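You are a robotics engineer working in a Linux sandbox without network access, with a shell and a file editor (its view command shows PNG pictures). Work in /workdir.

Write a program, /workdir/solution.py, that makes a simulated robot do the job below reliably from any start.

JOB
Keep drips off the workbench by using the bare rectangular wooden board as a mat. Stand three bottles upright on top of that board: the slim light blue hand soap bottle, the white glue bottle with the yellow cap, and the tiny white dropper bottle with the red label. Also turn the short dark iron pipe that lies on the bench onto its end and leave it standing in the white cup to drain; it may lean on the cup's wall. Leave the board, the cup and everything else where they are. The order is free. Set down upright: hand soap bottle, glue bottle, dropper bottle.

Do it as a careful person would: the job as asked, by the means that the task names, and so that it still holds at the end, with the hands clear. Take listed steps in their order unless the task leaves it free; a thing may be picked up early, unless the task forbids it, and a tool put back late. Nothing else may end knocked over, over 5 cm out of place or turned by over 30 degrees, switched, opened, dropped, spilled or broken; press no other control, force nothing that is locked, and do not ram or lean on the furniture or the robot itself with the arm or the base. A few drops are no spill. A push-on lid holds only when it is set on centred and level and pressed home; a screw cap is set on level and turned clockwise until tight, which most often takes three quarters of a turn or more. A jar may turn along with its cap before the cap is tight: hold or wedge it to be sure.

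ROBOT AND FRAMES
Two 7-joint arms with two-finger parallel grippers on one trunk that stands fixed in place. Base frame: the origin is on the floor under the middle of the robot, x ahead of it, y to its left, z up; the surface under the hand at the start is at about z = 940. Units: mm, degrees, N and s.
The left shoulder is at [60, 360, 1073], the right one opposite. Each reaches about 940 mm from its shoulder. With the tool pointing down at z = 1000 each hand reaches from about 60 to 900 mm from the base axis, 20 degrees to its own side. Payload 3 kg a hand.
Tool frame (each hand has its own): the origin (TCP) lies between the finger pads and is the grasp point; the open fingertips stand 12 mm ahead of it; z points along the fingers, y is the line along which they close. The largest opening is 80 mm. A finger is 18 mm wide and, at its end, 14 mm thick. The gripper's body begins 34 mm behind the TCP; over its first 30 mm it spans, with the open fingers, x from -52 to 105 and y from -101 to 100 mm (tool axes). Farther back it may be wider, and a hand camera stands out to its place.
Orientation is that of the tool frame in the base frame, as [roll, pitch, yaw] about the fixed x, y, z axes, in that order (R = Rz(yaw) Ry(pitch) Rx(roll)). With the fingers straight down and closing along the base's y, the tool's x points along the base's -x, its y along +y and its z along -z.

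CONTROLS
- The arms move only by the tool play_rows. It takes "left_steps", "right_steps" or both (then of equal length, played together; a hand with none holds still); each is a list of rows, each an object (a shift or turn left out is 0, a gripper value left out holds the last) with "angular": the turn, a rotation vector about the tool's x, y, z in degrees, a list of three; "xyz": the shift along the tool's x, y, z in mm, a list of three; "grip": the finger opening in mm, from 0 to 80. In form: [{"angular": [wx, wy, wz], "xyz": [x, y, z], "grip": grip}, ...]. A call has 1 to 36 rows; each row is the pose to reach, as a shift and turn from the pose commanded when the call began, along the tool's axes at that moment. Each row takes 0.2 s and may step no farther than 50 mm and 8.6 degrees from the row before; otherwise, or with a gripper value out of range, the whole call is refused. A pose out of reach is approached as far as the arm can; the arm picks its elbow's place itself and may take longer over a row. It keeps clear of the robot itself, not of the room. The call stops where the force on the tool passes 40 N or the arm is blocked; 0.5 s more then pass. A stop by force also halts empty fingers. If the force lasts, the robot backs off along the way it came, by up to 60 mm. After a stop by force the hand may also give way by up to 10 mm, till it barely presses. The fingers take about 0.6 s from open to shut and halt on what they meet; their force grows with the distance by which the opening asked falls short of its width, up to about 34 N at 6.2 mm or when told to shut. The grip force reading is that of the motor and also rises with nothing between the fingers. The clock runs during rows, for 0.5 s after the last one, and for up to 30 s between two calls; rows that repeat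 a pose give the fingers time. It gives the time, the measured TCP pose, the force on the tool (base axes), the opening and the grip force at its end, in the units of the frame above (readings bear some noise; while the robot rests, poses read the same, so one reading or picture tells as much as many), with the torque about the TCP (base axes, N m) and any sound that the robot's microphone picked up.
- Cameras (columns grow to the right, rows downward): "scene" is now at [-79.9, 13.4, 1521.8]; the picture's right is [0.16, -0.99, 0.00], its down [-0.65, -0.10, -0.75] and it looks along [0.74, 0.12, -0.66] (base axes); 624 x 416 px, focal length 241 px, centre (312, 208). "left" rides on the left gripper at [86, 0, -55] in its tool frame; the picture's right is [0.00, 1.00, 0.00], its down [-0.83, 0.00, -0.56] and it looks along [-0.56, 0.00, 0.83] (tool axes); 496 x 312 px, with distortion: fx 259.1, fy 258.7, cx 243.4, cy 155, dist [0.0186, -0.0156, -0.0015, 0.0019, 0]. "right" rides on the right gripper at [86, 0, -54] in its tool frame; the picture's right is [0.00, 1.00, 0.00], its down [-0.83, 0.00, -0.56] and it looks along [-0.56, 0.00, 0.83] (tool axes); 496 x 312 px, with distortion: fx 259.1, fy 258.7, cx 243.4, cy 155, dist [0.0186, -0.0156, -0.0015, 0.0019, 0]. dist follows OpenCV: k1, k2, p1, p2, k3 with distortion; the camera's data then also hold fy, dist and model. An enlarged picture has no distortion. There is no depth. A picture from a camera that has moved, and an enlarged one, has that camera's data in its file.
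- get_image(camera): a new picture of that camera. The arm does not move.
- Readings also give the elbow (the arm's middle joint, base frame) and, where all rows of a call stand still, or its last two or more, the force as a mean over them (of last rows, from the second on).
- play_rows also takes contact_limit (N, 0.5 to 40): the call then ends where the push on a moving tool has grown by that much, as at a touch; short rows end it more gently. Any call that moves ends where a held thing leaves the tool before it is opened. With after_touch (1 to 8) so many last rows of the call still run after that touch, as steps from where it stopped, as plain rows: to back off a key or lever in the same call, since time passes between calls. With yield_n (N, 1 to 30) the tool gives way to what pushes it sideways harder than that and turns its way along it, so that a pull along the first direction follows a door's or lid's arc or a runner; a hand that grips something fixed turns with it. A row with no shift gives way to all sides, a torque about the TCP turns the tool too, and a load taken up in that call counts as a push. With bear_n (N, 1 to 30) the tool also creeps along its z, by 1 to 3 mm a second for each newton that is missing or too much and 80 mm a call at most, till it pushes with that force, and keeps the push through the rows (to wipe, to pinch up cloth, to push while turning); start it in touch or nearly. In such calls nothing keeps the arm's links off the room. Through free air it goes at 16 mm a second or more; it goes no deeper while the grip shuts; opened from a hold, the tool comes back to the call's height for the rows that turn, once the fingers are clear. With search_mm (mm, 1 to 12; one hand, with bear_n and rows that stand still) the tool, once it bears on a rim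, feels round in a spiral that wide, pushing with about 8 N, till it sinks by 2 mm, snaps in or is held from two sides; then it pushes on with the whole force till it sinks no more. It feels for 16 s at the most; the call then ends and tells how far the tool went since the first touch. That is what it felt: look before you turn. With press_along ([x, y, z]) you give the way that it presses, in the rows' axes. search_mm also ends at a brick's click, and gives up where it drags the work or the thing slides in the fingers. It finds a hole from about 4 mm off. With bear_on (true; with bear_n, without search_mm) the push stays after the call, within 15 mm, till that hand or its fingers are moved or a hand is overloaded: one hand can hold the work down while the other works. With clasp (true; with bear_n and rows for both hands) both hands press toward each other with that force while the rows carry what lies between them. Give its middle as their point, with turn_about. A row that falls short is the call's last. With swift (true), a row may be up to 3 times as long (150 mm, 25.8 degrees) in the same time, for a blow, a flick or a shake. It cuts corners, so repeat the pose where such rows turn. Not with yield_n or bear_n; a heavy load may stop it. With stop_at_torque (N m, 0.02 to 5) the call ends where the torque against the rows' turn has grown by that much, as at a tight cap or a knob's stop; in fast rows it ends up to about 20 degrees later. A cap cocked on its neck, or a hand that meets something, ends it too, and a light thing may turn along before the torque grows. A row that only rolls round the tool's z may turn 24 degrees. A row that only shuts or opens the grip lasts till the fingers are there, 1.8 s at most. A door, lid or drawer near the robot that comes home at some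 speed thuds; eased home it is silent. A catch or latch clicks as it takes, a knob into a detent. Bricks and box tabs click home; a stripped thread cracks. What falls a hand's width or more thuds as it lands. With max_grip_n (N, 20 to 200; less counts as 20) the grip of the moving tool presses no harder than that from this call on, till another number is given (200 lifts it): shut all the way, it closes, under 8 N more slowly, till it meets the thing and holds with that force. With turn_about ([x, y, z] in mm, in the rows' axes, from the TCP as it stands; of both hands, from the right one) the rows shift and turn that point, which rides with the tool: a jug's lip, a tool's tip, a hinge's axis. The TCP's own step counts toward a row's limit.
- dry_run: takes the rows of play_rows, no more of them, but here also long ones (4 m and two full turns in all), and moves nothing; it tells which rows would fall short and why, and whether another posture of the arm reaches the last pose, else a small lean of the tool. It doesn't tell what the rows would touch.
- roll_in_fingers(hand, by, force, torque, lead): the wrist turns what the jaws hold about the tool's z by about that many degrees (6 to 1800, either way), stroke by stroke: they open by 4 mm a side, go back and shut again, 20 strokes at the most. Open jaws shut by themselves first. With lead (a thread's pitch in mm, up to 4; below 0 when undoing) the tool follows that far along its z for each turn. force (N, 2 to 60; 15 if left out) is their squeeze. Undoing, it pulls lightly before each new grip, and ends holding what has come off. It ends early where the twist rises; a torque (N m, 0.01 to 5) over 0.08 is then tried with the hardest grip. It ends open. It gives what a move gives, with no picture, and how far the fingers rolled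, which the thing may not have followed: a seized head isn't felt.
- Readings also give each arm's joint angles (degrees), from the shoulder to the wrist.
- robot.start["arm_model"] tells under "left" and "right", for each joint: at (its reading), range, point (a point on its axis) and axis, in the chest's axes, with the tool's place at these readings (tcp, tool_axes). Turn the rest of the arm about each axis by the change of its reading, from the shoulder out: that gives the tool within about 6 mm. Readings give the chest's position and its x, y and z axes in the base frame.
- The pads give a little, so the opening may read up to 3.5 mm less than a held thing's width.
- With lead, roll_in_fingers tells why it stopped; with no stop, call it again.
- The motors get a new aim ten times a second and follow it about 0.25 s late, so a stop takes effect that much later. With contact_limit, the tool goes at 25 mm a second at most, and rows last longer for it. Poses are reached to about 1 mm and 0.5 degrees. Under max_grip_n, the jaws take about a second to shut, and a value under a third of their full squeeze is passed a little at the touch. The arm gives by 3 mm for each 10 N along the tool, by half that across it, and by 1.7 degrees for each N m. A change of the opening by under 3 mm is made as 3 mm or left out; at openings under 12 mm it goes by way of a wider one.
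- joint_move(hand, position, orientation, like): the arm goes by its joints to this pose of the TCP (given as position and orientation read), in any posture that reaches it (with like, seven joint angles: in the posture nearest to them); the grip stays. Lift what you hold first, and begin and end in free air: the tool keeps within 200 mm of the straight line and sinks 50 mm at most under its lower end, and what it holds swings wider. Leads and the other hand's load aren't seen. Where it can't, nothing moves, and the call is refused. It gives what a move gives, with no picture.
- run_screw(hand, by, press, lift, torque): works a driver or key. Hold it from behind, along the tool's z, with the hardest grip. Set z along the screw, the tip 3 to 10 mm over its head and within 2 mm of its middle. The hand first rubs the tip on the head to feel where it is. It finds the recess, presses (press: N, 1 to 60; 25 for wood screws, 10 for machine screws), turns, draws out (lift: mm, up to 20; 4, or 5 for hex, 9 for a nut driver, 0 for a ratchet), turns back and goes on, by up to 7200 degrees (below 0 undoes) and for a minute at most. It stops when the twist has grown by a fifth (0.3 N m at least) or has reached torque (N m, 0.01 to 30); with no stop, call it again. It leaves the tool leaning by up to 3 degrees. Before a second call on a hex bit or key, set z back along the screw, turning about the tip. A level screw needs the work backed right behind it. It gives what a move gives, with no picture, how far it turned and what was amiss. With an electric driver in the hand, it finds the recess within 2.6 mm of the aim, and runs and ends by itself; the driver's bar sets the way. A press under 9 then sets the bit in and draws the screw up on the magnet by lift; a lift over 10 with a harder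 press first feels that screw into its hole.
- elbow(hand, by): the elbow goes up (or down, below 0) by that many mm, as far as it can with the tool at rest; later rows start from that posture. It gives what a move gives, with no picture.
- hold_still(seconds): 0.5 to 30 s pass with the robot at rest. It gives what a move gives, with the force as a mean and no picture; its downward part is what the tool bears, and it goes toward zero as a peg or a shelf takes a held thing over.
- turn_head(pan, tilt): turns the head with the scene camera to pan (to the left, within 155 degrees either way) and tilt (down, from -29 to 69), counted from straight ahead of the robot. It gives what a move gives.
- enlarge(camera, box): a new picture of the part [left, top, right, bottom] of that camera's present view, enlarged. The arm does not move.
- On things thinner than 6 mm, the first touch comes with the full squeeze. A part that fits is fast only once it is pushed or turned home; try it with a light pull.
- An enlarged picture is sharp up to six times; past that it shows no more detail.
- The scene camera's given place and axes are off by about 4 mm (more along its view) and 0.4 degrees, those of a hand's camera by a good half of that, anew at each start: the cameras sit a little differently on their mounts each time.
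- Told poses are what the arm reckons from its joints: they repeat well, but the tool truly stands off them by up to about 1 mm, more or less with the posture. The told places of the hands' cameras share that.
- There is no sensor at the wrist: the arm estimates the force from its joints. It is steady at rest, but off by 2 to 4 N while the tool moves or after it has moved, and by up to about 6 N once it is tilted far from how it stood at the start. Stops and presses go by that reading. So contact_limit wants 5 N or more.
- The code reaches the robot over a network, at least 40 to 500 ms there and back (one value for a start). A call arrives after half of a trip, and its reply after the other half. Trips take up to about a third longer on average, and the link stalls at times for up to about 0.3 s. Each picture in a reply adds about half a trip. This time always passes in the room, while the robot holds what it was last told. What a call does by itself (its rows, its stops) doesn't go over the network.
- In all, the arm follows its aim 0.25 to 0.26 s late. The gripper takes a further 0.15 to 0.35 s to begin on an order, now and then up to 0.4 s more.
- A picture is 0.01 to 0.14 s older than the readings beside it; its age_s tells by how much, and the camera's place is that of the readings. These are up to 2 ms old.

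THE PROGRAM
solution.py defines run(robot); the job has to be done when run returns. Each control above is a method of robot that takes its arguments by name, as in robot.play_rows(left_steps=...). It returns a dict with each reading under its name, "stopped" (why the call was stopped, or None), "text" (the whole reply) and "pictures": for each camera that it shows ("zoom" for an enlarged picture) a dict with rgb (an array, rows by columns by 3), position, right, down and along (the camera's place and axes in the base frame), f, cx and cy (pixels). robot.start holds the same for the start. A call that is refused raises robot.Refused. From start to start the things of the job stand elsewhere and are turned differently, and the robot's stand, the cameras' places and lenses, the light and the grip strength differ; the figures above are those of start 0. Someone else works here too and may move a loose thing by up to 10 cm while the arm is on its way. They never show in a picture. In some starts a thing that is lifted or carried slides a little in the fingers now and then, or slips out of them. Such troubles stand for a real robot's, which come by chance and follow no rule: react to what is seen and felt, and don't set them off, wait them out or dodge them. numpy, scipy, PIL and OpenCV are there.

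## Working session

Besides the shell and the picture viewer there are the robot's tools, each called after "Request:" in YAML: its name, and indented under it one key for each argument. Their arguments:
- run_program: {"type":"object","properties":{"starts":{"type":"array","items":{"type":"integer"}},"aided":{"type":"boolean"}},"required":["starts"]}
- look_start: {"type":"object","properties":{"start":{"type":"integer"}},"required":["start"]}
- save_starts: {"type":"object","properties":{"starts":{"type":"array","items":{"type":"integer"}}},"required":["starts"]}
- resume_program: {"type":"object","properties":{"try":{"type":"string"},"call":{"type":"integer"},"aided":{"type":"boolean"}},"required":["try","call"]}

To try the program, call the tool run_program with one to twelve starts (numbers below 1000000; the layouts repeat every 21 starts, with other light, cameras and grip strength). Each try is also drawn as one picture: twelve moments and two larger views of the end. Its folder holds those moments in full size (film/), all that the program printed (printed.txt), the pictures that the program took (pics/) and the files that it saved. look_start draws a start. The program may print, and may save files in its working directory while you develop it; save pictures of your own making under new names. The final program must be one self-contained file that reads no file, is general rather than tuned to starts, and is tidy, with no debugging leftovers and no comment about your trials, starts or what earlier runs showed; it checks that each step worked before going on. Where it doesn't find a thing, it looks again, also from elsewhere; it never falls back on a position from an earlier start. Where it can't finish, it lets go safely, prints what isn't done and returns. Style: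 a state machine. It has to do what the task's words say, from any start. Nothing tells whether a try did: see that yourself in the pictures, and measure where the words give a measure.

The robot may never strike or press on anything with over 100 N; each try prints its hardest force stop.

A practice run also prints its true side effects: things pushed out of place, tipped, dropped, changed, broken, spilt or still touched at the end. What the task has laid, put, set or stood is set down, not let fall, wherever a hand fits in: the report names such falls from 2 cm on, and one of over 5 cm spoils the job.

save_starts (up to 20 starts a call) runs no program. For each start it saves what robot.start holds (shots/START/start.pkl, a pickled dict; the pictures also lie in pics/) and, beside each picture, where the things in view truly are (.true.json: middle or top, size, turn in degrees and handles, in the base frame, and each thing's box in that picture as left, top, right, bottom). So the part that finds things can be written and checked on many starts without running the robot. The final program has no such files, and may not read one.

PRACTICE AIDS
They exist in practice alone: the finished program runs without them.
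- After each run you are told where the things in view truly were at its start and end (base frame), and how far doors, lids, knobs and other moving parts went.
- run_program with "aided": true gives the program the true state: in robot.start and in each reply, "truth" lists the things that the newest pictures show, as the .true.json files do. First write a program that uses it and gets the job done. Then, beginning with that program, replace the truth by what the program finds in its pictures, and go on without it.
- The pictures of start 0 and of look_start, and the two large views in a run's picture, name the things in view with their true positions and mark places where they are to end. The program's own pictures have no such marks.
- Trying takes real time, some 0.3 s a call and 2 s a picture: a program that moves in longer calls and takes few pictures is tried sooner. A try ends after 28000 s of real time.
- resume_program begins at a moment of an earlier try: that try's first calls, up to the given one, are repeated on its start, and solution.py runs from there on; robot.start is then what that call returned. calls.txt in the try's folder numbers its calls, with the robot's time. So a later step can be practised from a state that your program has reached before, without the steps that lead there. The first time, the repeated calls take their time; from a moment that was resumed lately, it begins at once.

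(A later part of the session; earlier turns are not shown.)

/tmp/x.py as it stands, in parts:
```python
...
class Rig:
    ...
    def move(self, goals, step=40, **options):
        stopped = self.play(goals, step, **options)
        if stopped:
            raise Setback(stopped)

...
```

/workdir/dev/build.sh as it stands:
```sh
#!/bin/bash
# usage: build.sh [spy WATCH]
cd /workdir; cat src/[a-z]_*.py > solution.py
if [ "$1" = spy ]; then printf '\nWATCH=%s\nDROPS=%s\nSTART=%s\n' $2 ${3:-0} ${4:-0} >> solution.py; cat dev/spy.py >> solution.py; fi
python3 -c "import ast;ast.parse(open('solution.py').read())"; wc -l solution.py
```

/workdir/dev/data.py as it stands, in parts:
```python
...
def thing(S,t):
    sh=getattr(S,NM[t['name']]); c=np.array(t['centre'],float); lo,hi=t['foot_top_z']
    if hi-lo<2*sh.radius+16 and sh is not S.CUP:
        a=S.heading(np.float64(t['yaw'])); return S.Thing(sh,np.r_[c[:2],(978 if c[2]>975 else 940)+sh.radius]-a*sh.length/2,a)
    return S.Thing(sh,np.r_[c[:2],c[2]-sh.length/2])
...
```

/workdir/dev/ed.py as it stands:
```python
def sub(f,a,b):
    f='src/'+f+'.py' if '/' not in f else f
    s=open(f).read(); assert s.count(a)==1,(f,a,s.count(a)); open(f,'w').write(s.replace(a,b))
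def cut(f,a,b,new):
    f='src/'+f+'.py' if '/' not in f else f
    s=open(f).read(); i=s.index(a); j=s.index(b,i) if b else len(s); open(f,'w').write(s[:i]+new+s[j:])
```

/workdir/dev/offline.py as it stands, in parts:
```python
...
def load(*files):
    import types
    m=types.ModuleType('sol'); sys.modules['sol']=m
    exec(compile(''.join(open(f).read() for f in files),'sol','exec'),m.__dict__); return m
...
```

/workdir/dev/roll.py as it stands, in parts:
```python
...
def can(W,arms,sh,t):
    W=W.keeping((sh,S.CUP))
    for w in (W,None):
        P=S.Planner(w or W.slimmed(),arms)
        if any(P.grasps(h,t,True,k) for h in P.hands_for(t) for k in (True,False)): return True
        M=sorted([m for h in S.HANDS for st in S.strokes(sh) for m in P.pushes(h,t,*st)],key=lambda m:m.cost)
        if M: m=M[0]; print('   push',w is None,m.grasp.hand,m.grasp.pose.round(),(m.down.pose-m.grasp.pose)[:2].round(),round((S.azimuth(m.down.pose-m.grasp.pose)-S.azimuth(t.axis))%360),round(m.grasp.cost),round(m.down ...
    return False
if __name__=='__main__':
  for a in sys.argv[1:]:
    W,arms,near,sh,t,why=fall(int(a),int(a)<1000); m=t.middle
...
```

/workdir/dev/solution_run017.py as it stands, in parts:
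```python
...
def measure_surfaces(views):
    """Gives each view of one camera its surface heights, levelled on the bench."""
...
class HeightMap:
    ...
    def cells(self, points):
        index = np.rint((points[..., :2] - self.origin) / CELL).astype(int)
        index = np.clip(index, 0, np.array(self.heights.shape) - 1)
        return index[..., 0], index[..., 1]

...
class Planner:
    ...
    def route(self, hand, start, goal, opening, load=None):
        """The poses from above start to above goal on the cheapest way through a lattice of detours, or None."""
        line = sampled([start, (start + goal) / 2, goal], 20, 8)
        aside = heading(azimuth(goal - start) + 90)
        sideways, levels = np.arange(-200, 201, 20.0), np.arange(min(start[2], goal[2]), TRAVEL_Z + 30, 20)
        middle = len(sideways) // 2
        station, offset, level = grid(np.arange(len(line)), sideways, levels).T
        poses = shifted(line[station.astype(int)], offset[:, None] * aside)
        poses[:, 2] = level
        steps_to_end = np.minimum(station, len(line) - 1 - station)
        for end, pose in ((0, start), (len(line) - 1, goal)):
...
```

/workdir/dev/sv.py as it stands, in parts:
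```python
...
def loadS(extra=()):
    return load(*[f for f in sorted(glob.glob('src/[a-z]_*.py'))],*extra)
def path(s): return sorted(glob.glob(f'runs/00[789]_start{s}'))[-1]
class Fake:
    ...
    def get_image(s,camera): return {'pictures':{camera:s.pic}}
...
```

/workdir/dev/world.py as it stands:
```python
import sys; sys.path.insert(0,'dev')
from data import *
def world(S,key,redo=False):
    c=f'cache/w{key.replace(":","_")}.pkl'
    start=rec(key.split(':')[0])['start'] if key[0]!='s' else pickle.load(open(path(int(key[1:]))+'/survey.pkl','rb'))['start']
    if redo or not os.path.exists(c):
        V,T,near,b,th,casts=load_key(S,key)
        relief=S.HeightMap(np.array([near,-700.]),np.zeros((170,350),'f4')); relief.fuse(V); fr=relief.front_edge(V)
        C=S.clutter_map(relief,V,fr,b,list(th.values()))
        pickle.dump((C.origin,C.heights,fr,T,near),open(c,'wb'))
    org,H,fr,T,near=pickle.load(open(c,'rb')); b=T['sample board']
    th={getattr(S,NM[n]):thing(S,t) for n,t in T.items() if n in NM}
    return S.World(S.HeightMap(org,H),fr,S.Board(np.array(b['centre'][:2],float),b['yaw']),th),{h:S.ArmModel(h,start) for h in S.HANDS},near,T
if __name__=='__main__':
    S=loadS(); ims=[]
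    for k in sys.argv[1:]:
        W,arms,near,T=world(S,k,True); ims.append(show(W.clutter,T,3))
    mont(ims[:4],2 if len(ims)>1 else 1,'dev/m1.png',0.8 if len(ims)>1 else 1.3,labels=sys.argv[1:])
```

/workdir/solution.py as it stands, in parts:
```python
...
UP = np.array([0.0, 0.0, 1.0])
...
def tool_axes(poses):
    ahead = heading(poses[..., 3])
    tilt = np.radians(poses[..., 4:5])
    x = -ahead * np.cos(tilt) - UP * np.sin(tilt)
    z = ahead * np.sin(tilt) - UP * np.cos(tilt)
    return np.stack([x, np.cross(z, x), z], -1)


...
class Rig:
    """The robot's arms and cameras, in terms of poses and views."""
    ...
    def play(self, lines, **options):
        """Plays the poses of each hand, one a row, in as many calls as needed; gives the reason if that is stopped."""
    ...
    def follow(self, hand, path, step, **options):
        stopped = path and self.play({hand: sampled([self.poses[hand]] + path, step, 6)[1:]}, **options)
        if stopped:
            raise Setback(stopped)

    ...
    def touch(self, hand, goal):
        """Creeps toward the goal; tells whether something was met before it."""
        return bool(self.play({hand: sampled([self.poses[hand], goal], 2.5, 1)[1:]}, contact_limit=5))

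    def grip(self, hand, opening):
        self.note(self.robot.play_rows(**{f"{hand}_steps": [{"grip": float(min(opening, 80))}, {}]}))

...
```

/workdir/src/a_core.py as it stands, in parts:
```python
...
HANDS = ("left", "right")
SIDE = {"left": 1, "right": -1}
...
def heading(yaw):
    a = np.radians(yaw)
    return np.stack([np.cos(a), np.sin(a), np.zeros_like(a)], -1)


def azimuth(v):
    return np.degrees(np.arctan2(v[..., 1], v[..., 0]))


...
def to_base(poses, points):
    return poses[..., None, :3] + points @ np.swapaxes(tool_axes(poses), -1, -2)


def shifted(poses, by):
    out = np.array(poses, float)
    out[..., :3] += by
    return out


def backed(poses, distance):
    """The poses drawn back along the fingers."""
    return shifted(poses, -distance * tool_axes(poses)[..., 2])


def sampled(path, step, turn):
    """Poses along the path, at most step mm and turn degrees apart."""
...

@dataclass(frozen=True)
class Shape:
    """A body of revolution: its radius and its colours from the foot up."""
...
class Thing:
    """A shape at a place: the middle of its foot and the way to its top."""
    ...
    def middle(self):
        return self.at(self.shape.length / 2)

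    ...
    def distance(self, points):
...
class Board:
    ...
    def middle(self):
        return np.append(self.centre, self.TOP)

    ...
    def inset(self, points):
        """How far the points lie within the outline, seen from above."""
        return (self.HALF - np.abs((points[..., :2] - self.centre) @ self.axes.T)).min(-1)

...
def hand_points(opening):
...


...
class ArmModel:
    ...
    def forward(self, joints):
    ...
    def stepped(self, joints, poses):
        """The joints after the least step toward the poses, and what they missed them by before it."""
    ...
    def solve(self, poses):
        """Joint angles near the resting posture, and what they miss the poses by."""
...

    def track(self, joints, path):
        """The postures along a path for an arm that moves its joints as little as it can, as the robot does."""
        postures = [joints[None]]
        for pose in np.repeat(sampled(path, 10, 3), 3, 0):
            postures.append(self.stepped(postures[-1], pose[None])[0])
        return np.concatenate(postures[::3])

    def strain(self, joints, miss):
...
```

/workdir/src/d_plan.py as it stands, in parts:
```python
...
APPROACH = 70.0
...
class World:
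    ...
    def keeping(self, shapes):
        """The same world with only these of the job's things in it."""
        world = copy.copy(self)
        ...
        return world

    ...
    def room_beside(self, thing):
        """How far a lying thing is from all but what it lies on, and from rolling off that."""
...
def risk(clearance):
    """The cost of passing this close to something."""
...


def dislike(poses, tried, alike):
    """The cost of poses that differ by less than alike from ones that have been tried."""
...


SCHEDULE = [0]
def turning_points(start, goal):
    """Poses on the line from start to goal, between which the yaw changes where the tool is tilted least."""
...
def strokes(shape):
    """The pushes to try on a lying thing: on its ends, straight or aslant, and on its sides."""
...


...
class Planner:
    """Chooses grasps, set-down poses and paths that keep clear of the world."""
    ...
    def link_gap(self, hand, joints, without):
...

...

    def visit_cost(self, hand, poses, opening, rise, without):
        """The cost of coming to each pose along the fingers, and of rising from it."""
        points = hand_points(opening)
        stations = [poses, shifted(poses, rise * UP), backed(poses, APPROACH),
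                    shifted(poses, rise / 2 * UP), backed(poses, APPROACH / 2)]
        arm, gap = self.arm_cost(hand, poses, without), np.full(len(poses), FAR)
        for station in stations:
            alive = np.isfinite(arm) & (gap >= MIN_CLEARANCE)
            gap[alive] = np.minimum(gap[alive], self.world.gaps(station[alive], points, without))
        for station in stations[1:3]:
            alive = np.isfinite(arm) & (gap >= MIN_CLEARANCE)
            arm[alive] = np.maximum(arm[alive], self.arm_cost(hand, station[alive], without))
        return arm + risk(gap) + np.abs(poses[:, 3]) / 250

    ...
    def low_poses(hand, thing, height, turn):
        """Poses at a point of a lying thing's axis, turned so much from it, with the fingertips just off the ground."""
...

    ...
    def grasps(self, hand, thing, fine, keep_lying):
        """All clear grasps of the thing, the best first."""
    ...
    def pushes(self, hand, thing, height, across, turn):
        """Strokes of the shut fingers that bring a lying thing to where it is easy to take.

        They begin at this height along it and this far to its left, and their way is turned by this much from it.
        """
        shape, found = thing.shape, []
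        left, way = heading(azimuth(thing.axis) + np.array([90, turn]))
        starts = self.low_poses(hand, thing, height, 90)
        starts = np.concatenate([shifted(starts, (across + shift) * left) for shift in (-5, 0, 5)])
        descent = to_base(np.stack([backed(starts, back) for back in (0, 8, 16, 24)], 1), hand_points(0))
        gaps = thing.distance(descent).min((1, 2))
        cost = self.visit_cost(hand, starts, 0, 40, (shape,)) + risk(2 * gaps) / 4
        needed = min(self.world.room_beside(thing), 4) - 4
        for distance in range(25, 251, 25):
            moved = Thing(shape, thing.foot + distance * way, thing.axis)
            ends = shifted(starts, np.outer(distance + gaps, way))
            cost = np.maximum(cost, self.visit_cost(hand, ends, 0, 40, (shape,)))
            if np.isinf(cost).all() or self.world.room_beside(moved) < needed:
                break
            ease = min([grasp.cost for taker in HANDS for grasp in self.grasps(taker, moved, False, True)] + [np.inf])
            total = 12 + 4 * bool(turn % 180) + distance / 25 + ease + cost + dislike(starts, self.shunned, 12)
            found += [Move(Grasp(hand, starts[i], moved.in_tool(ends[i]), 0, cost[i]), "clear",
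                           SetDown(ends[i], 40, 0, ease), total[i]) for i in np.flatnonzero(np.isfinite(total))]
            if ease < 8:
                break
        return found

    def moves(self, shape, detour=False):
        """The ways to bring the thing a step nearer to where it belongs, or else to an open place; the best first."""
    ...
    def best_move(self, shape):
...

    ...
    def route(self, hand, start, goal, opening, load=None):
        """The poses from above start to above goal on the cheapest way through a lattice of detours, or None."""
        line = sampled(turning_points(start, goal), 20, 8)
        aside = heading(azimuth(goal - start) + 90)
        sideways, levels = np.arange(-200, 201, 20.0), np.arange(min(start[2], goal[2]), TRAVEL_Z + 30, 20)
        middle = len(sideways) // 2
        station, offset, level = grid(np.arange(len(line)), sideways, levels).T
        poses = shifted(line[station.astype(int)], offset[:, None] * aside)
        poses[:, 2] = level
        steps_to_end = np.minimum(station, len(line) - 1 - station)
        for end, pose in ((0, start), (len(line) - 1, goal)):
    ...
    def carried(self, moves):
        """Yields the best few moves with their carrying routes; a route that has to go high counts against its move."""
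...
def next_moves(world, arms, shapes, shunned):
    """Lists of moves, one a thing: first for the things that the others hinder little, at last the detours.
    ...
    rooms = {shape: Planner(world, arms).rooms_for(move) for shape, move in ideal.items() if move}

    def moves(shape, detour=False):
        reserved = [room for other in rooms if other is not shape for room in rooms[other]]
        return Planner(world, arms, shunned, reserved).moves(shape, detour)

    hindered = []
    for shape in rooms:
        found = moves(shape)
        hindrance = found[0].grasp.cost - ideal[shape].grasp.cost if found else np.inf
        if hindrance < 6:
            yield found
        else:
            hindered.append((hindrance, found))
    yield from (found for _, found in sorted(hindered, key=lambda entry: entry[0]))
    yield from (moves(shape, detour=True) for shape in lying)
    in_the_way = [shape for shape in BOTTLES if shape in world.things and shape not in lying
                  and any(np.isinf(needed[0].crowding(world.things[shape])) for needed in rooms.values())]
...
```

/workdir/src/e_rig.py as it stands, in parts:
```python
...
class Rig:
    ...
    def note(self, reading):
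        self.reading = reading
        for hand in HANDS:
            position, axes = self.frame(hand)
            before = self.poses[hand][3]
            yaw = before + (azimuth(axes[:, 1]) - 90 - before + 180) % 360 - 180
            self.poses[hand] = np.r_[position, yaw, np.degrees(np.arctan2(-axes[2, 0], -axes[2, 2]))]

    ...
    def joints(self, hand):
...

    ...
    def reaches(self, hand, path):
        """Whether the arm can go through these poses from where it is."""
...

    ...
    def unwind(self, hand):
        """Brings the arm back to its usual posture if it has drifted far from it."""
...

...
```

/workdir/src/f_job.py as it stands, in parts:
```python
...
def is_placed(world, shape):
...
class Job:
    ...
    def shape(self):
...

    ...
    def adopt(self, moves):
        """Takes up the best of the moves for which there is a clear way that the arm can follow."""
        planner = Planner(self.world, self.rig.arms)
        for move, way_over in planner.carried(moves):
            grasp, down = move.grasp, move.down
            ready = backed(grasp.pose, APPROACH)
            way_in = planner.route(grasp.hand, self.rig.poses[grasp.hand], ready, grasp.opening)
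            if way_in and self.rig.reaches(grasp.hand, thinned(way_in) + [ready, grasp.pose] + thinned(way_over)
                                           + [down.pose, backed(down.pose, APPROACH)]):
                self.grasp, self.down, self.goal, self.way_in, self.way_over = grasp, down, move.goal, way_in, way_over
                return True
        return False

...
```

```bash
cat /tmp/bash_jobs.1000/f73d9be0ad7d/stdout | sed 's/  */ /g'; cat /tmp/bash_jobs.1000/f73d9be0ad7d/stderr | tail -5
```

```text
1725 solution.py
s0 iron l 59,-40> -30, 50 g 25 sink 3 st 4 g 25 sink 9 st 7 h134 | g 25 sink 9 st 6 g 25 sink 5 st 7 h134
s0 hand l 0, 40> -75, 40 g 25 sink 37 st 6 g 25 sink 37 st 8 h78 | g 25 sink 24 st 8 g 25 sink 24 st 3 h78
s1 iron l -96,-25> -90, 65 g 23 sink 28 st 3 g 25 sink 39 st 3 h134 | g 23 sink 12 st 6 g 25 sink 12 st 3 h134
s2 iron l -117,-45> -90, 45 g 25 sink 6 st 5 g 25 sink 24 st 2 h114 | g 25 sink 2 st 4 g 25 sink 6 st 2 h114
s3 iron l 87,-45> 15, 45 g 25 sink 3 st 4 g 25 sink 5 st 2 h114 | g 25 sink 7 st 5 g 25 sink 1 st 2 h114
s4 iron l 42, 25> 60,-65 g 25 sink 21 st 4 g 25 sink 21 st 3 h134 | g 25 sink 18 st 3 g 25 sink 18 st 4 h134
s4 glue r 180,-75> 120,-75 g 25 sink 8 st 5 g 25 sink 3 st 3 h134 | g 25 sink 4 st 7 g 25 sink 1 st 3 h154
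s4 hand l -38, 55> -30, 55 g 25 sink 1 st 5 g 25 sink 1 st 3 h78 | g 25 sink 1 st 4 g 25 sink 1 st 3 h78
s5 iron l -157,-45> -30, 45 g 25 sink 7 st 5 g 25 sink 1 st 2 h154 | g 25 sink 7 st 9 g 25 sink 1 st 2 h154
s5 hand l 0, 40> -30, 40 g 25 sink 6 st 3 g 25 sink 6 st 2 h78 | g 25 sink 6 st 3 g 25 sink 6 st 2 h78
s6 iron l -158,-45> 15, 45 g 25 sink 6 st 6 g 25 sink 6 st 2 h114 | g 25 sink 8 st 5 g 25 sink 9 st 2 h114
s7 iron l -150,-45> -30, 45 g 25 sink 1 st 8 g 25 sink 2 st 4 h154 | g 25 sink 2 st 6 g 25 sink 2 st 5 h154
s8 iron l -46, 30> -90,-60 g 25 sink 0 st 4 g 25 sink 2 st 3 h94 | g 25 sink 0 st 5 g 25 sink 0 st 4 h94
1000 iron l -5, -5> -75, 85 g 6 sink 293 st 4 g 25 sink 316 st 3 h154 | g 6 sink 239 st 4 g 25 sink 245 st 2 h154
1001 hand l 0, 5> 75,-85 g 25 sink 20 st 4 g 25 sink 20 st 3 h178 | g 25 sink 27 st 4 g 25 sink 27 st 4 h178
1002 glue r 140, 15> -45,-75 g 25 sink 3 st 6 g 25 sink 3 st 3 h159 | g 25 sink 1 st 3 g 25 sink 2 st 3 h159
1004 glue r 45,-25> -30, 65 g 23 sink 2 st 5 g 25 sink 12 st 3 h214 | g 25 sink 2 st 6 g 25 sink 6 st 2 h274
1006 drop l -94,-40> -90, 50 g 25 sink 2 st 4 g 25 sink 16 st 2 h114 | g 25 sink 1 st 4 g 25 sink 7 st 3 h114
s9 iron l -120,-35> -30, 55 g 25 sink 5 st 8 g 25 sink 3 st 2 h134 | g 25 sink 4 st 7 g 25 sink 0 st 3 h134
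s9 drop l -165,-40>-120,-40 g 25 sink 6 st 4 g 25 sink 3 st 2 h78 | g 25 sink 2 st 4 g 25 sink 0 st 3 h78
s10 iron l 64,-35> -30, 55 g 25 sink 2 st 5 g 25 sink 112 st 40 h134 | g 25 sink 4 st 4 g 25 sink 105 st 27 h134
s12 iron l -151,-20>-105, 70 g 25 sink 4 st 3 g 25 sink 12 st 2 h154 | g 25 sink 6 st 3 g 25 sink 19 st 2 h154
s13 iron l -5, 20> 75,-70 g 25 sink 5 st 3 g 25 sink 5 st 3 h94 | g 25 sink 4 st 4 g 25 sink 4 st 3 h94
s13 glue r 150,-70> 135,-70 g 22 sink 4 st 3 g 25 sink 4 st 2 h154 | g 24 sink 1 st 3 g 25 sink 0 st 3 h154
s14 iron l -12, 30>-105,-60 g 25 sink 4 st 3 g 25 sink 4 st 2 h114 | g 25 sink 5 st 5 g 25 sink 3 st 3 h114
s14 hand l 0, 40> -30, 40 g 25 sink 9 st 3 g 25 sink 9 st 2 h78 | g 25 sink 9 st 3 g 25 sink 9 st 2 h78
s17 iron l -17, 20> 75,-70 g 25 sink 9 st 4 g 25 sink 9 st 3 h134 | g 25 sink 8 st 4 g 25 sink 8 st 4 h134
s19 iron l -59, 25>-120,-65 g 25 sink 0 st 3 g 25 sink 1 st 2 h114 | g 25 sink 1 st 3 g 25 sink 2 st 3 h114
s20 iron l -28, 30>-105,-60 g 25 sink 3 st 4 g 25 sink -0 st 2 h94 | g 25 sink 7 st 5 g 25 sink 1 st 3 h94
s20 drop l -45, 40> 45, 40 g 25 sink 7 st 4 g 25 sink 18 st 4 h174 | g 25 sink 7 st 4 g 25 sink 11 st 3 h174
s16 iron l -92,-45> -90, 45 g 25 sink 4 st 4 g 25 sink 17 st 2 h114 | g 25 sink 1 st 5 g 25 sink 4 st 2 h114
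s16 hand l 15, 40> -90, 40 g 25 sink 25 st 6 g 25 sink 26 st 4 h78 | g 25 sink 19 st 5 g 25 sink 19 st 3 h78
1008 glue r -6, 15>-105,-75 g 25 sink 8 st 3 g 25 sink 8 st 4 h174 | g 25 sink 9 st 3 g 25 sink 9 st 3 h194
1010 hand l -39, 10> 90,-80 g 25 sink 11 st 4 g 25 sink 11 st 3 h178 | g 25 sink 13 st 4 g 25 sink 13 st 3 h178
1012 hand l -50, 10> 75,-80 g 25 sink 1 st 4 g 25 sink 1 st 3 h178 | g 25 sink 2 st 4 g 25 sink 2 st 3 h178
1013 drop l -155, 10>-180,-80 g 25 sink 4 st 7 g 25 sink 1 st 3 h114 | g 25 sink 6 st 8 g 25 sink 1 st 6 h114

real	12m10.231s
user	23m7.717s
sys	0m1.447s
```

```bash
cd /workdir && export OMP_NUM_THREADS=1 OPENBLAS_NUM_THREADS=1 && PYTHONPATH=dev python3 - <<'E'
from ed import *
cut('d_plan','SCHEDULE = [0]','@dataclass\nclass Grasp:','')
sub('d_plan','sampled(turning_points(start, goal), 20, 8)','sampled([start, (start + goal) / 2, goal], 20, 8)')
sub('d_plan','''    def visit_cost(self''','''    def keeps_posture(self, hand, joints, path, shape):
        """Whether the links stay clear along the path; a wrist that passes through straight can make the elbow sink."""
        arm, poses = self.arms[hand], sampled(path, 10, 3)
        postures = arm.track(joints, poses)
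        elbows, usual = (arm.forward(each)[2][:, 3] for each in (postures, arm.solve(poses)[0]))
        return (usual - elbows)[:, 2].max() < 80 and self.link_gap(hand, postures, (shape,)).min() > 0

    def visit_cost(self''')
sub('a_core','''    def track(self, joints, path):
        """The postures along a path for an arm that moves its joints as little as it can, as the robot does."""
        postures = [joints[None]]
        for pose in np.repeat(sampled(path, 10, 3), 3, 0):
            postures.append(self.stepped(postures[-1], pose[None])[0])
        return np.concatenate(postures[::3])
''','''    def track(self, joints, poses):
        """The postures at a run of poses for an arm that moves its joints as little as it can, as the robot does."""
        postures = [joints[None]]
        for pose in np.repeat(poses, 3, 0):
            postures.append(self.stepped(postures[-1], pose[None])[0])
        return np.concatenate(postures[3::3])
''')
cut('f_job','''            grasp, down = move.grasp, move.down
''','''        return False

    def turn_back''','''            grasp, down, hand = move.grasp, move.down, move.grasp.hand
            start, ready = self.rig.poses[hand], backed(grasp.pose, APPROACH)
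            way_in = planner.route(hand, start, ready, grasp.opening)
            if way_in is None:
                continue
            legs = (way_in, [ready, grasp.pose], way_over, [down.pose, backed(down.pose, APPROACH)])
            if (planner.keeps_posture(hand, self.rig.joints(hand), sum(legs, [start]), grasp.held.shape)
                    and self.rig.reaches(hand, sum(map(thinned, legs), []))):
                self.grasp, self.down, self.goal, self.way_in, self.way_over = grasp, down, move.goal, way_in, way_over
                return True
''')
sub('f_job','''        for hand in HANDS:
            self.rig.unwind(hand)
        rows =''','''        rows =''')
sub('f_job','''        for hand in HANDS:
            measure_surfaces(views[hand])
        for hand in HANDS:
''','''        for hand in HANDS:
            self.rig.unwind(hand)
            measure_surfaces(views[hand])
        for hand in HANDS:
''')
sub('d_plan','''        found = moves(shape)
        hindrance''','''        found = moves(shape, detour=shape in lying and ideal[shape].goal in ("open", "clear"))
        hindrance''')
E
dev/build.sh spy False 0 105; cat > dev/t9.py <<'E'
import sys; sys.path.insert(0,'dev')
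from world import *
S=loadS(); np.set_printoptions(precision=0,suppress=True,linewidth=200)
def d(m): return m and f'{m.grasp.held.shape.name[:4]}>{m.goal} {m.grasp.hand[0]} {m.grasp.pose} {m.grasp.cost:.0f} > {m.down.pose} {m.down.cost:.0f} ={m.cost:.0f}'
for key in sys.argv[1:]:
    W,arms,near,T=world(S,key); t0=time.time(); print(key,'ideal',d(S.Planner(W.keeping((S.PIPE,S.CUP)),arms).best_move(S.PIPE)),round(time.time()-t0))
    todo=[x for x in S.WORK if not S.is_placed(W,x)]
    for ms in S.next_moves(W,arms,todo,()):
        print('  list',len(ms),d(ms[0]) if ms else '',round(time.time()-t0)); P=S.Planner(W,arms); ok=False
        for m,way in P.carried(ms):
            h=m.grasp.hand; park=np.array([max(near+60,350),430*S.SIDE[h],1310,0,5.]); ready=S.backed(m.grasp.pose,70)
            r=P.route(h,park,ready,m.grasp.opening)
            ok=r and P.keeps_posture(h,arms[h].solve(park[None])[0][0],[park]+r+[ready,m.grasp.pose]+way+[m.down.pose],m.grasp.held.shape)
            print('     ',d(m),bool(r),ok)
            if ok: break
        if ok: break
E
python3 dev/t9.py 019_start105:1 019_start105:2 > /tmp/a.txt 2>&1 & python3 dev/t9.py 019_start105:5; wait; cat /tmp/a.txt
```

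```text
1795 solution.py
019_start105:5 ideal None 6
  list 0  16
019_start105:1 ideal None 6
  list 1068 glue>board r [ 549. -276. 1085.   -0.   10.] 2 > [ 711.  -58. 1123.   -0.   10.] 2 =4 20
      glue>board r [ 549. -276. 1085.   -0.   10.] 2 > [ 711.  -58. 1123.   -0.   10.] 2 =4 True True
019_start105:2 ideal None 6
  list 916 drop>board l [ 597.  151. 1005.    0.    0.] 2 > [ 589.   -0. 1043.    0.   -0.] 1 =3 18
      drop>board l [ 597.  151. 1005.    0.    0.] 2 > [ 589.   -0. 1043.    0.   -0.] 1 =3 True True
```

```bash
cd /workdir && export OMP_NUM_THREADS=1 OPENBLAS_NUM_THREADS=1 && PYTHONPATH=dev python3 - <<'E'
from ed import *
sub('d_plan','''        starts = self.low_poses(hand, thing, height, 90)
        starts = np.concatenate([shifted(starts, (across + shift) * left) for shift in (-5, 0, 5)])
        descent = to_base(np.stack([backed(starts, back) for back in (0, 8, 16, 24)], 1), hand_points(0))
        gaps = thing.distance(descent).min((1, 2))
        cost = self.visit_cost(hand, starts, 0, 40, (shape,)) + risk(2 * gaps) / 4
''','''        starts = np.concatenate([shifted(self.low_poses(hand, thing, height, twist)[::2], (across + shift) * left)
                                 for twist in np.arange(0, 180, 22.5) for shift in (-5, 0, 5)])
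        gaps = np.min([thing.distance(to_base(backed(starts, back), hand_points(0))) for back in (0, 10, 20)], (0, 2))
        cornerwise = np.abs(np.sin(np.radians(2 * (starts[:, 3] - azimuth(thing.axis)))))
        cost = self.visit_cost(hand, starts, 0, 40, (shape,)) + risk(2 * gaps) / 4
''')
sub('d_plan','''            cost = np.maximum(cost, self.visit_cost(hand, ends, 0, 40, (shape,)))
            if np.isinf(cost).all() or self.world.room_beside(moved) < needed:
                break
''','''            alive = np.isfinite(cost)
            cost[alive] = np.maximum(cost[alive], self.visit_cost(hand, ends[alive], 0, 40, (shape,)))
            if np.isinf(cost).all() or self.world.room_beside(moved) < needed:
                break
''')
sub('d_plan','''            total = 12 + 4 * bool(turn % 180) + distance / 25 + ease + cost + dislike(starts, self.shunned, 12)
''','''            total = 12 + 4 * bool(turn % 180) + 4 * cornerwise + distance / 25 + ease + cost
            total += dislike(starts, self.shunned, 12)
''')
E
dev/build.sh spy False 0 105; python3 dev/t9.py 019_start105:1 019_start105:2 > /tmp/a.txt 2>&1 & python3 dev/roll.py 33 109 133 159 40 55 66; wait; cat /tmp/a.txt
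```

```text
1797 solution.py
33 BAD iron free 223,-99,13 y-93
   push False right [ 800. -124.  957.  187.  -20.] [-72. -40.] 270 16 7
109 OK iron clutter 227,-172,13 y-61
133 BAD iron clutter 233,-108,13 y-98
159 BAD iron clutter 238,-166,13 y-96
   push True right [ 424. -285.  957.  111.  -40.] [41. 43.] 205 8 15
40 OK iron cup 83,-262,13 y-159
   push False right [ 761. -102.  957.  202.  -20.] [  -7. -131.] 335 16 15
55 OK iron clutter 225,-174,13 y-68
   push False left [588.  41. 954. -70.   0.] [ -11. -116.] 335 7 8
66 OK iron board 53,-29,13 y-70
019_start105:1 ideal None 7
  list 1068 glue>board r [ 549. -276. 1085.   -0.   10.] 2 > [ 711.  -58. 1123.   -0.   10.] 2 =4 24
      glue>board r [ 549. -276. 1085.   -0.   10.] 2 > [ 711.  -58. 1123.   -0.   10.] 2 =4 True True
019_start105:2 ideal None 7
  list 916 drop>board l [ 597.  151. 1005.    0.    0.] 2 > [ 589.   -0. 1043.    0.   -0.] 1 =3 20
      drop>board l [ 597.  151. 1005.    0.    0.] 2 > [ 589.   -0. 1043.    0.   -0.] 1 =3 True True
```

```bash
cd /workdir && export OMP_NUM_THREADS=1 OPENBLAS_NUM_THREADS=1 && cat > dev/t10.py <<'E'
import sys; sys.path.insert(0,'dev')
from world import *
import cv2
S=loadS(); np.set_printoptions(precision=0,suppress=True,linewidth=200)
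W,arms,near,T=world(S,sys.argv[1]); sh=S.PIPE; t=W.things[sh]; print(t.foot,t.axis.round(2)*100,W.things[S.CUP].foot)
c=t.middle[:2]; K=1.5; N=600
g=np.stack(np.meshgrid(np.arange(N),np.arange(N),indexing='ij'),-1); xy=c-(g-N/2)/K
h=W.clutter.heights[W.clutter.cells(xy)]-940
im=cv2.applyColorMap(np.uint8(np.clip(h*1.2,0,255)),cv2.COLORMAP_JET); im[h<6]=235; im[xy[...,0]<W.front]=120
im[W.board.inset(xy)>0]=(90,160,210)
for s,o in W.things.items():
    P=np.dstack([xy,np.full((N,N),o.middle[2] if s is not S.CUP else 1030)]); im[o.distance(P)<1.5]=0 if s is sh else (0,130,0)
cv2.imwrite('dev/m1.png',im)
P=S.Planner(W.keeping((sh,S.CUP)),arms)
for height,across,turn in S.strokes(sh):
    left,way=S.heading(S.azimuth(t.axis)+np.array([90,turn]))
    st=np.concatenate([S.shifted(P.low_poses('right',t,height,tw)[::2],(across+s)*left) for tw in np.arange(0,180,22.5) for s in (-5,0,5)])
    gp=P.world.gaps(st,S.hand_points(0),(sh,)); c0=P.visit_cost('right',st,0,40,(sh,)); c1=np.maximum(c0,P.visit_cost('right',S.shifted(st,33*way),0,40,(sh,)));c2=np.maximum(c1,P.visit_cost('right',S.shifted(st,58*way),0,40,(sh,)))
    print(height,across,turn,'gap',gp.max().round(),np.isfinite(c0).sum(),np.isfinite(c1).sum(),np.isfinite(c2).sum(),[(round(P.world.room_beside(S.Thing(sh,t.foot+d*way,t.axis))),len(P.grasps('right',S.Thing(sh,t.foot+d*way,t.axis),False,True))) for d in (0,25,50,75)])
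E
python3 dev/t10.py 019_start105:2
```

```text
[ 723. -247.  953.] [-100.    2.    0.] [ 657. -301.  940.]
-25 0 -25 gap 0.0 0 0 0 [(5, 0), (15, 0), (26, 20), (36, 49)]
-25 0 0 gap 0.0 0 0 0 [(5, 0), (5, 0), (5, 9), (6, 29)]
-25 0 25 gap 0.0 0 0 0 [(5, 0), (-6, 0), (-13, 4), (-12, 13)]
125 0 155 gap 13.0 29 0 0 [(5, 0), (-6, 0), (-12, 0), (-10, 0)]
125 0 180 gap 13.0 29 5 1 [(5, 0), (5, 0), (7, 0), (18, 0)]
125 0 205 gap 13.0 29 14 10 [(5, 0), (15, 0), (0, 0), (-13, 0)]
14.0 29.6 -90 gap 7.0 0 0 0 [(5, 0), (30, 0), (35, 0), (31, 0)]
14.0 -29.6 90 gap 4.0 0 0 0 [(5, 0), (-13, 0), (-12, 0), (-13, 0)]
50.0 29.6 -90 gap 0.0 0 0 0 [(5, 0), (30, 0), (35, 0), (31, 0)]
50.0 -29.6 90 gap 13.0 11 0 0 [(5, 0), (-13, 0), (-12, 0), (-13, 0)]
86.0 29.6 -90 gap 0.0 0 0 0 [(5, 0), (30, 0), (35, 0), (31, 0)]
86.0 -29.6 90 gap 13.0 30 2 0 [(5, 0), (-13, 0), (-12, 0), (-13, 0)]
```

View /workdir/dev/m1.png

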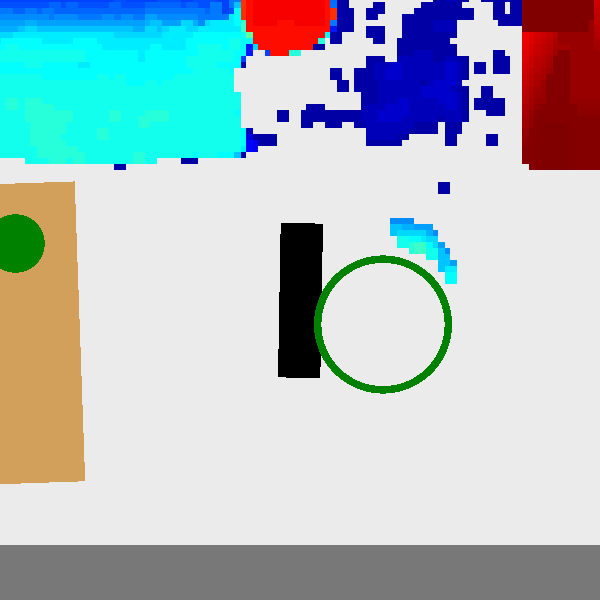

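```bash
cd /workdir && cat src/[a-z]_*.py > solution.py && cat >> solution.py <<'E'

def run(robot):
    import pickle
    np.set_printoptions(precision=1,suppress=True,linewidth=200)
    T={}
    class R:
        start=dict(pickle.load(open('/workdir/shots/105/start.pkl','rb')),**{k:v for k,v in robot.start.items() if k.startswith(('left_','right_'))}); Refused=robot.Refused
        def __getattr__(s,k): return getattr(robot,k)
    rig=Rig(R()); h='right'
    def show(w):
        for t in robot.get_image(camera='scene')['truth']+robot.get_image(camera=h)['truth']: T[t['name']]=t
        p=T['iron pipe nipple']; print(w,rig.poses[h],rig.reading[h+'_force'],p['centre'],p['yaw'],T['mixing cup']['centre'],(rig.reading.get('stopped') or '')[:60])
        return np.array(p['centre'],float),p['yaw']
    c,yaw=show('start'); rig.grip(h,0)
    def pose(c,yaw,tilt,along):
        p=np.r_[c+along*heading(np.float64(yaw+90)),yaw,tilt]; a=np.radians(tilt)
        edge=tool_axes(p)@np.array([9*np.sign(tilt),0,12]); return shifted(p,12.6*UP-edge)
    for tilt,depth,way in ((-30,1,1),(-30,2.5,-1)):
        y=90+((yaw-180+90)%180-90); p=pose(c,y,tilt,0)
        rig.follow(h,[np.r_[p[:2],max(rig.poses[h][2],1030),p[3:]]],40); rig.follow(h,[shifted(p,20*UP)],20); show('above')
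        print(rig.touch(h,shifted(p,-8*UP))); show('touch')
        q=shifted(rig.poses[h],-depth*UP); rig.play({h:q[None]}); show('press')
        for k in (20,40):
            rig.play({h:sampled([rig.poses[h],shifted(q,way*k*heading(np.float64(y+90)))],5,1)[1:]}); show(f'drag{k}')
        rig.follow(h,[shifted(rig.poses[h],50*UP)],10); c,yaw=show('up')
    # sideways roll by the top edge, away from the cup
    y=90+((yaw-180+90)%180-90); p=shifted(pose(c,y,-30,0),[0,-5,0])
    rig.follow(h,[shifted(p,20*UP)],20); print(rig.touch(h,shifted(p,-8*UP))); q=rig.poses[h].copy(); show('touch')
    rig.play({h:sampled([q,shifted(q,[0,30,-1])],5,1)[1:]}); show('roll'); robot.hold_still(seconds=2); show('later'); robot.hold_still(seconds=5); show('later')
E
```

```text
(no output)
```

Request:
resume_program:
  try: "019_start105"
  call: 240
  aided: true

```text
start 105: the program crashed; ended at 354 s after 6 calls; force stops 1, the hardest at 45 N; side effects: yellow cap glue tipped; mixing cup is still touched; picture: runs/021_start105/film.png
truly, at the start (base frame, mm): hand cleaner bottle middle [812.0, 152.0, 1035.0], turned 1.0 degrees; sample board middle [650.0, -29.0, 959.0], turned -178.0 degrees; wood glue bottle middle [549.0, -276.0, 1025.0], turned 130.0 degrees; water test dropper bottle middle [597.0, 151.0, 985.0], turned 48.0 degrees; iron pipe nipple middle [674.0, 279.0, 953.0], turned -121.0 degrees; mixing cup middle [657.0, -300.0, 988.0], turned 4.0 degrees; torch gas knob middle [854.0, 542.0, 1225.0], turned to 0.0 degrees (shut 0.0, open 120.0); shop rag middle [664.0, 484.0, 960.0], its own corners [[598.0, 562.0, 943.0], [585.0, 456.0, 947.0], [665.0, 377.0, 947.0], [731.0, 532.0, 943.0]], 39% lying open; leak finder can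 middle [780.0, 530.0, 1025.0], turned -100.0 degrees; green tape roll middle [920.0, 90.0, 1199.0], turned -90.0 degrees; cutting oil can middle [760.0, 571.0, 1030.0], turned -80.0 degrees; spa filter box middle [920.0, 180.0, 1057.0], turned -90.0 degrees; laser level middle [890.0, 453.0, 1025.0], turned -90.0 degrees; propane torch middle [880.0, 550.0, 1186.0], turned -90.0 degrees
truly, at the end (base frame, mm): hand cleaner bottle middle [812.0, 152.0, 1035.0], turned 1.0 degrees; sample board middle [650.0, -29.0, 959.0], turned -178.0 degrees; wood glue bottle middle [597.0, -169.0, 972.0], turned 143.0 degrees; water test dropper bottle middle [597.0, 151.0, 985.0], turned 48.0 degrees; iron pipe nipple middle [673.0, -246.0, 953.0], turned 179.0 degrees; mixing cup middle [656.0, -298.0, 990.0], turned 2.0 degrees; fuse pack middle [801.0, -194.0, 982.0], turned -90.0 degrees; iron tee middle [803.0, -313.0, 951.0], turned -70.0 degrees; primer spray can middle [865.0, -238.0, 1035.0], turned -90.0 degrees; drain auger box middle [801.0, -36.0, 982.0], turned -90.0 degrees; linseed oil bottle middle [920.0, -306.0, 1050.0], turned -90.0 degrees; fire starter box middle [814.0, -514.0, 1045.0], turned -90.0 degrees; staple box middle [1050.0, -87.0, 1000.0], turned -90.0 degrees; green tape roll middle [920.0, 90.0, 1199.0], turned -90.0 degrees; open carton middle [1010.0, -476.0, 1080.0], turned -90.0 degrees
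truly, parts that move: torch gas knob turns from 0 (shut) to 120 (open) degrees: 0 at the start, 0 to 0 on the way, 0 at the end; torch igniter button slides from 0 (shut) to 4 (open) mm: -0 at the start, -0 to -0 on the way, -0 at the end
start [ 396.3 -509.  1252.9   -0.2    4.5] [-0.7, 0.1, 0.3] [673.0, -246.0, 953.0] 179.0 [657.0, -301.0, 988.0] 
Traceback (most recent call last):
  File "solution.py", line 1746, in run
    rig.follow(h,[np.r_[p[:2],max(rig.poses[h][2],1030),p[3:]]],40); rig.follow(h,[shifted(p,20*UP)],20); show('above')
                                                                     ~~~~~~~~~~^^^^^^^^^^^^^^^^^^^^^^^^^
  File "solution.py", line 1408, in follow
    raise Setback(stopped)
<run_path>.Setback: stopped in row 14 (right hand): the force on the tool passed its limit at 45 N (the readings are from after the stop); the commanded pose is now the measured one
```

```bash
cd /workdir; ls; wc -l src/*.py; cat dev/build.sh
```

```text
cache
dev
pics
runs
shots
solution.py
src
start0
  309 src/a_core.py
  211 src/b_stereo.py
  275 src/c_find.py
  548 src/d_plan.py
  101 src/e_rig.py
  282 src/f_job.py
 1726 total
#!/bin/bash
# usage: build.sh [spy WATCH]
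cd /workdir; cat src/[a-z]_*.py > solution.py
if [ "$1" = spy ]; then printf '\nWATCH=%s\nDROPS=%s\nSTART=%s\n' $2 ${3:-0} ${4:-0} >> solution.py; cat dev/spy.py >> solution.py; fi
python3 -c "import ast;ast.parse(open('solution.py').read())"; wc -l solution.py
```

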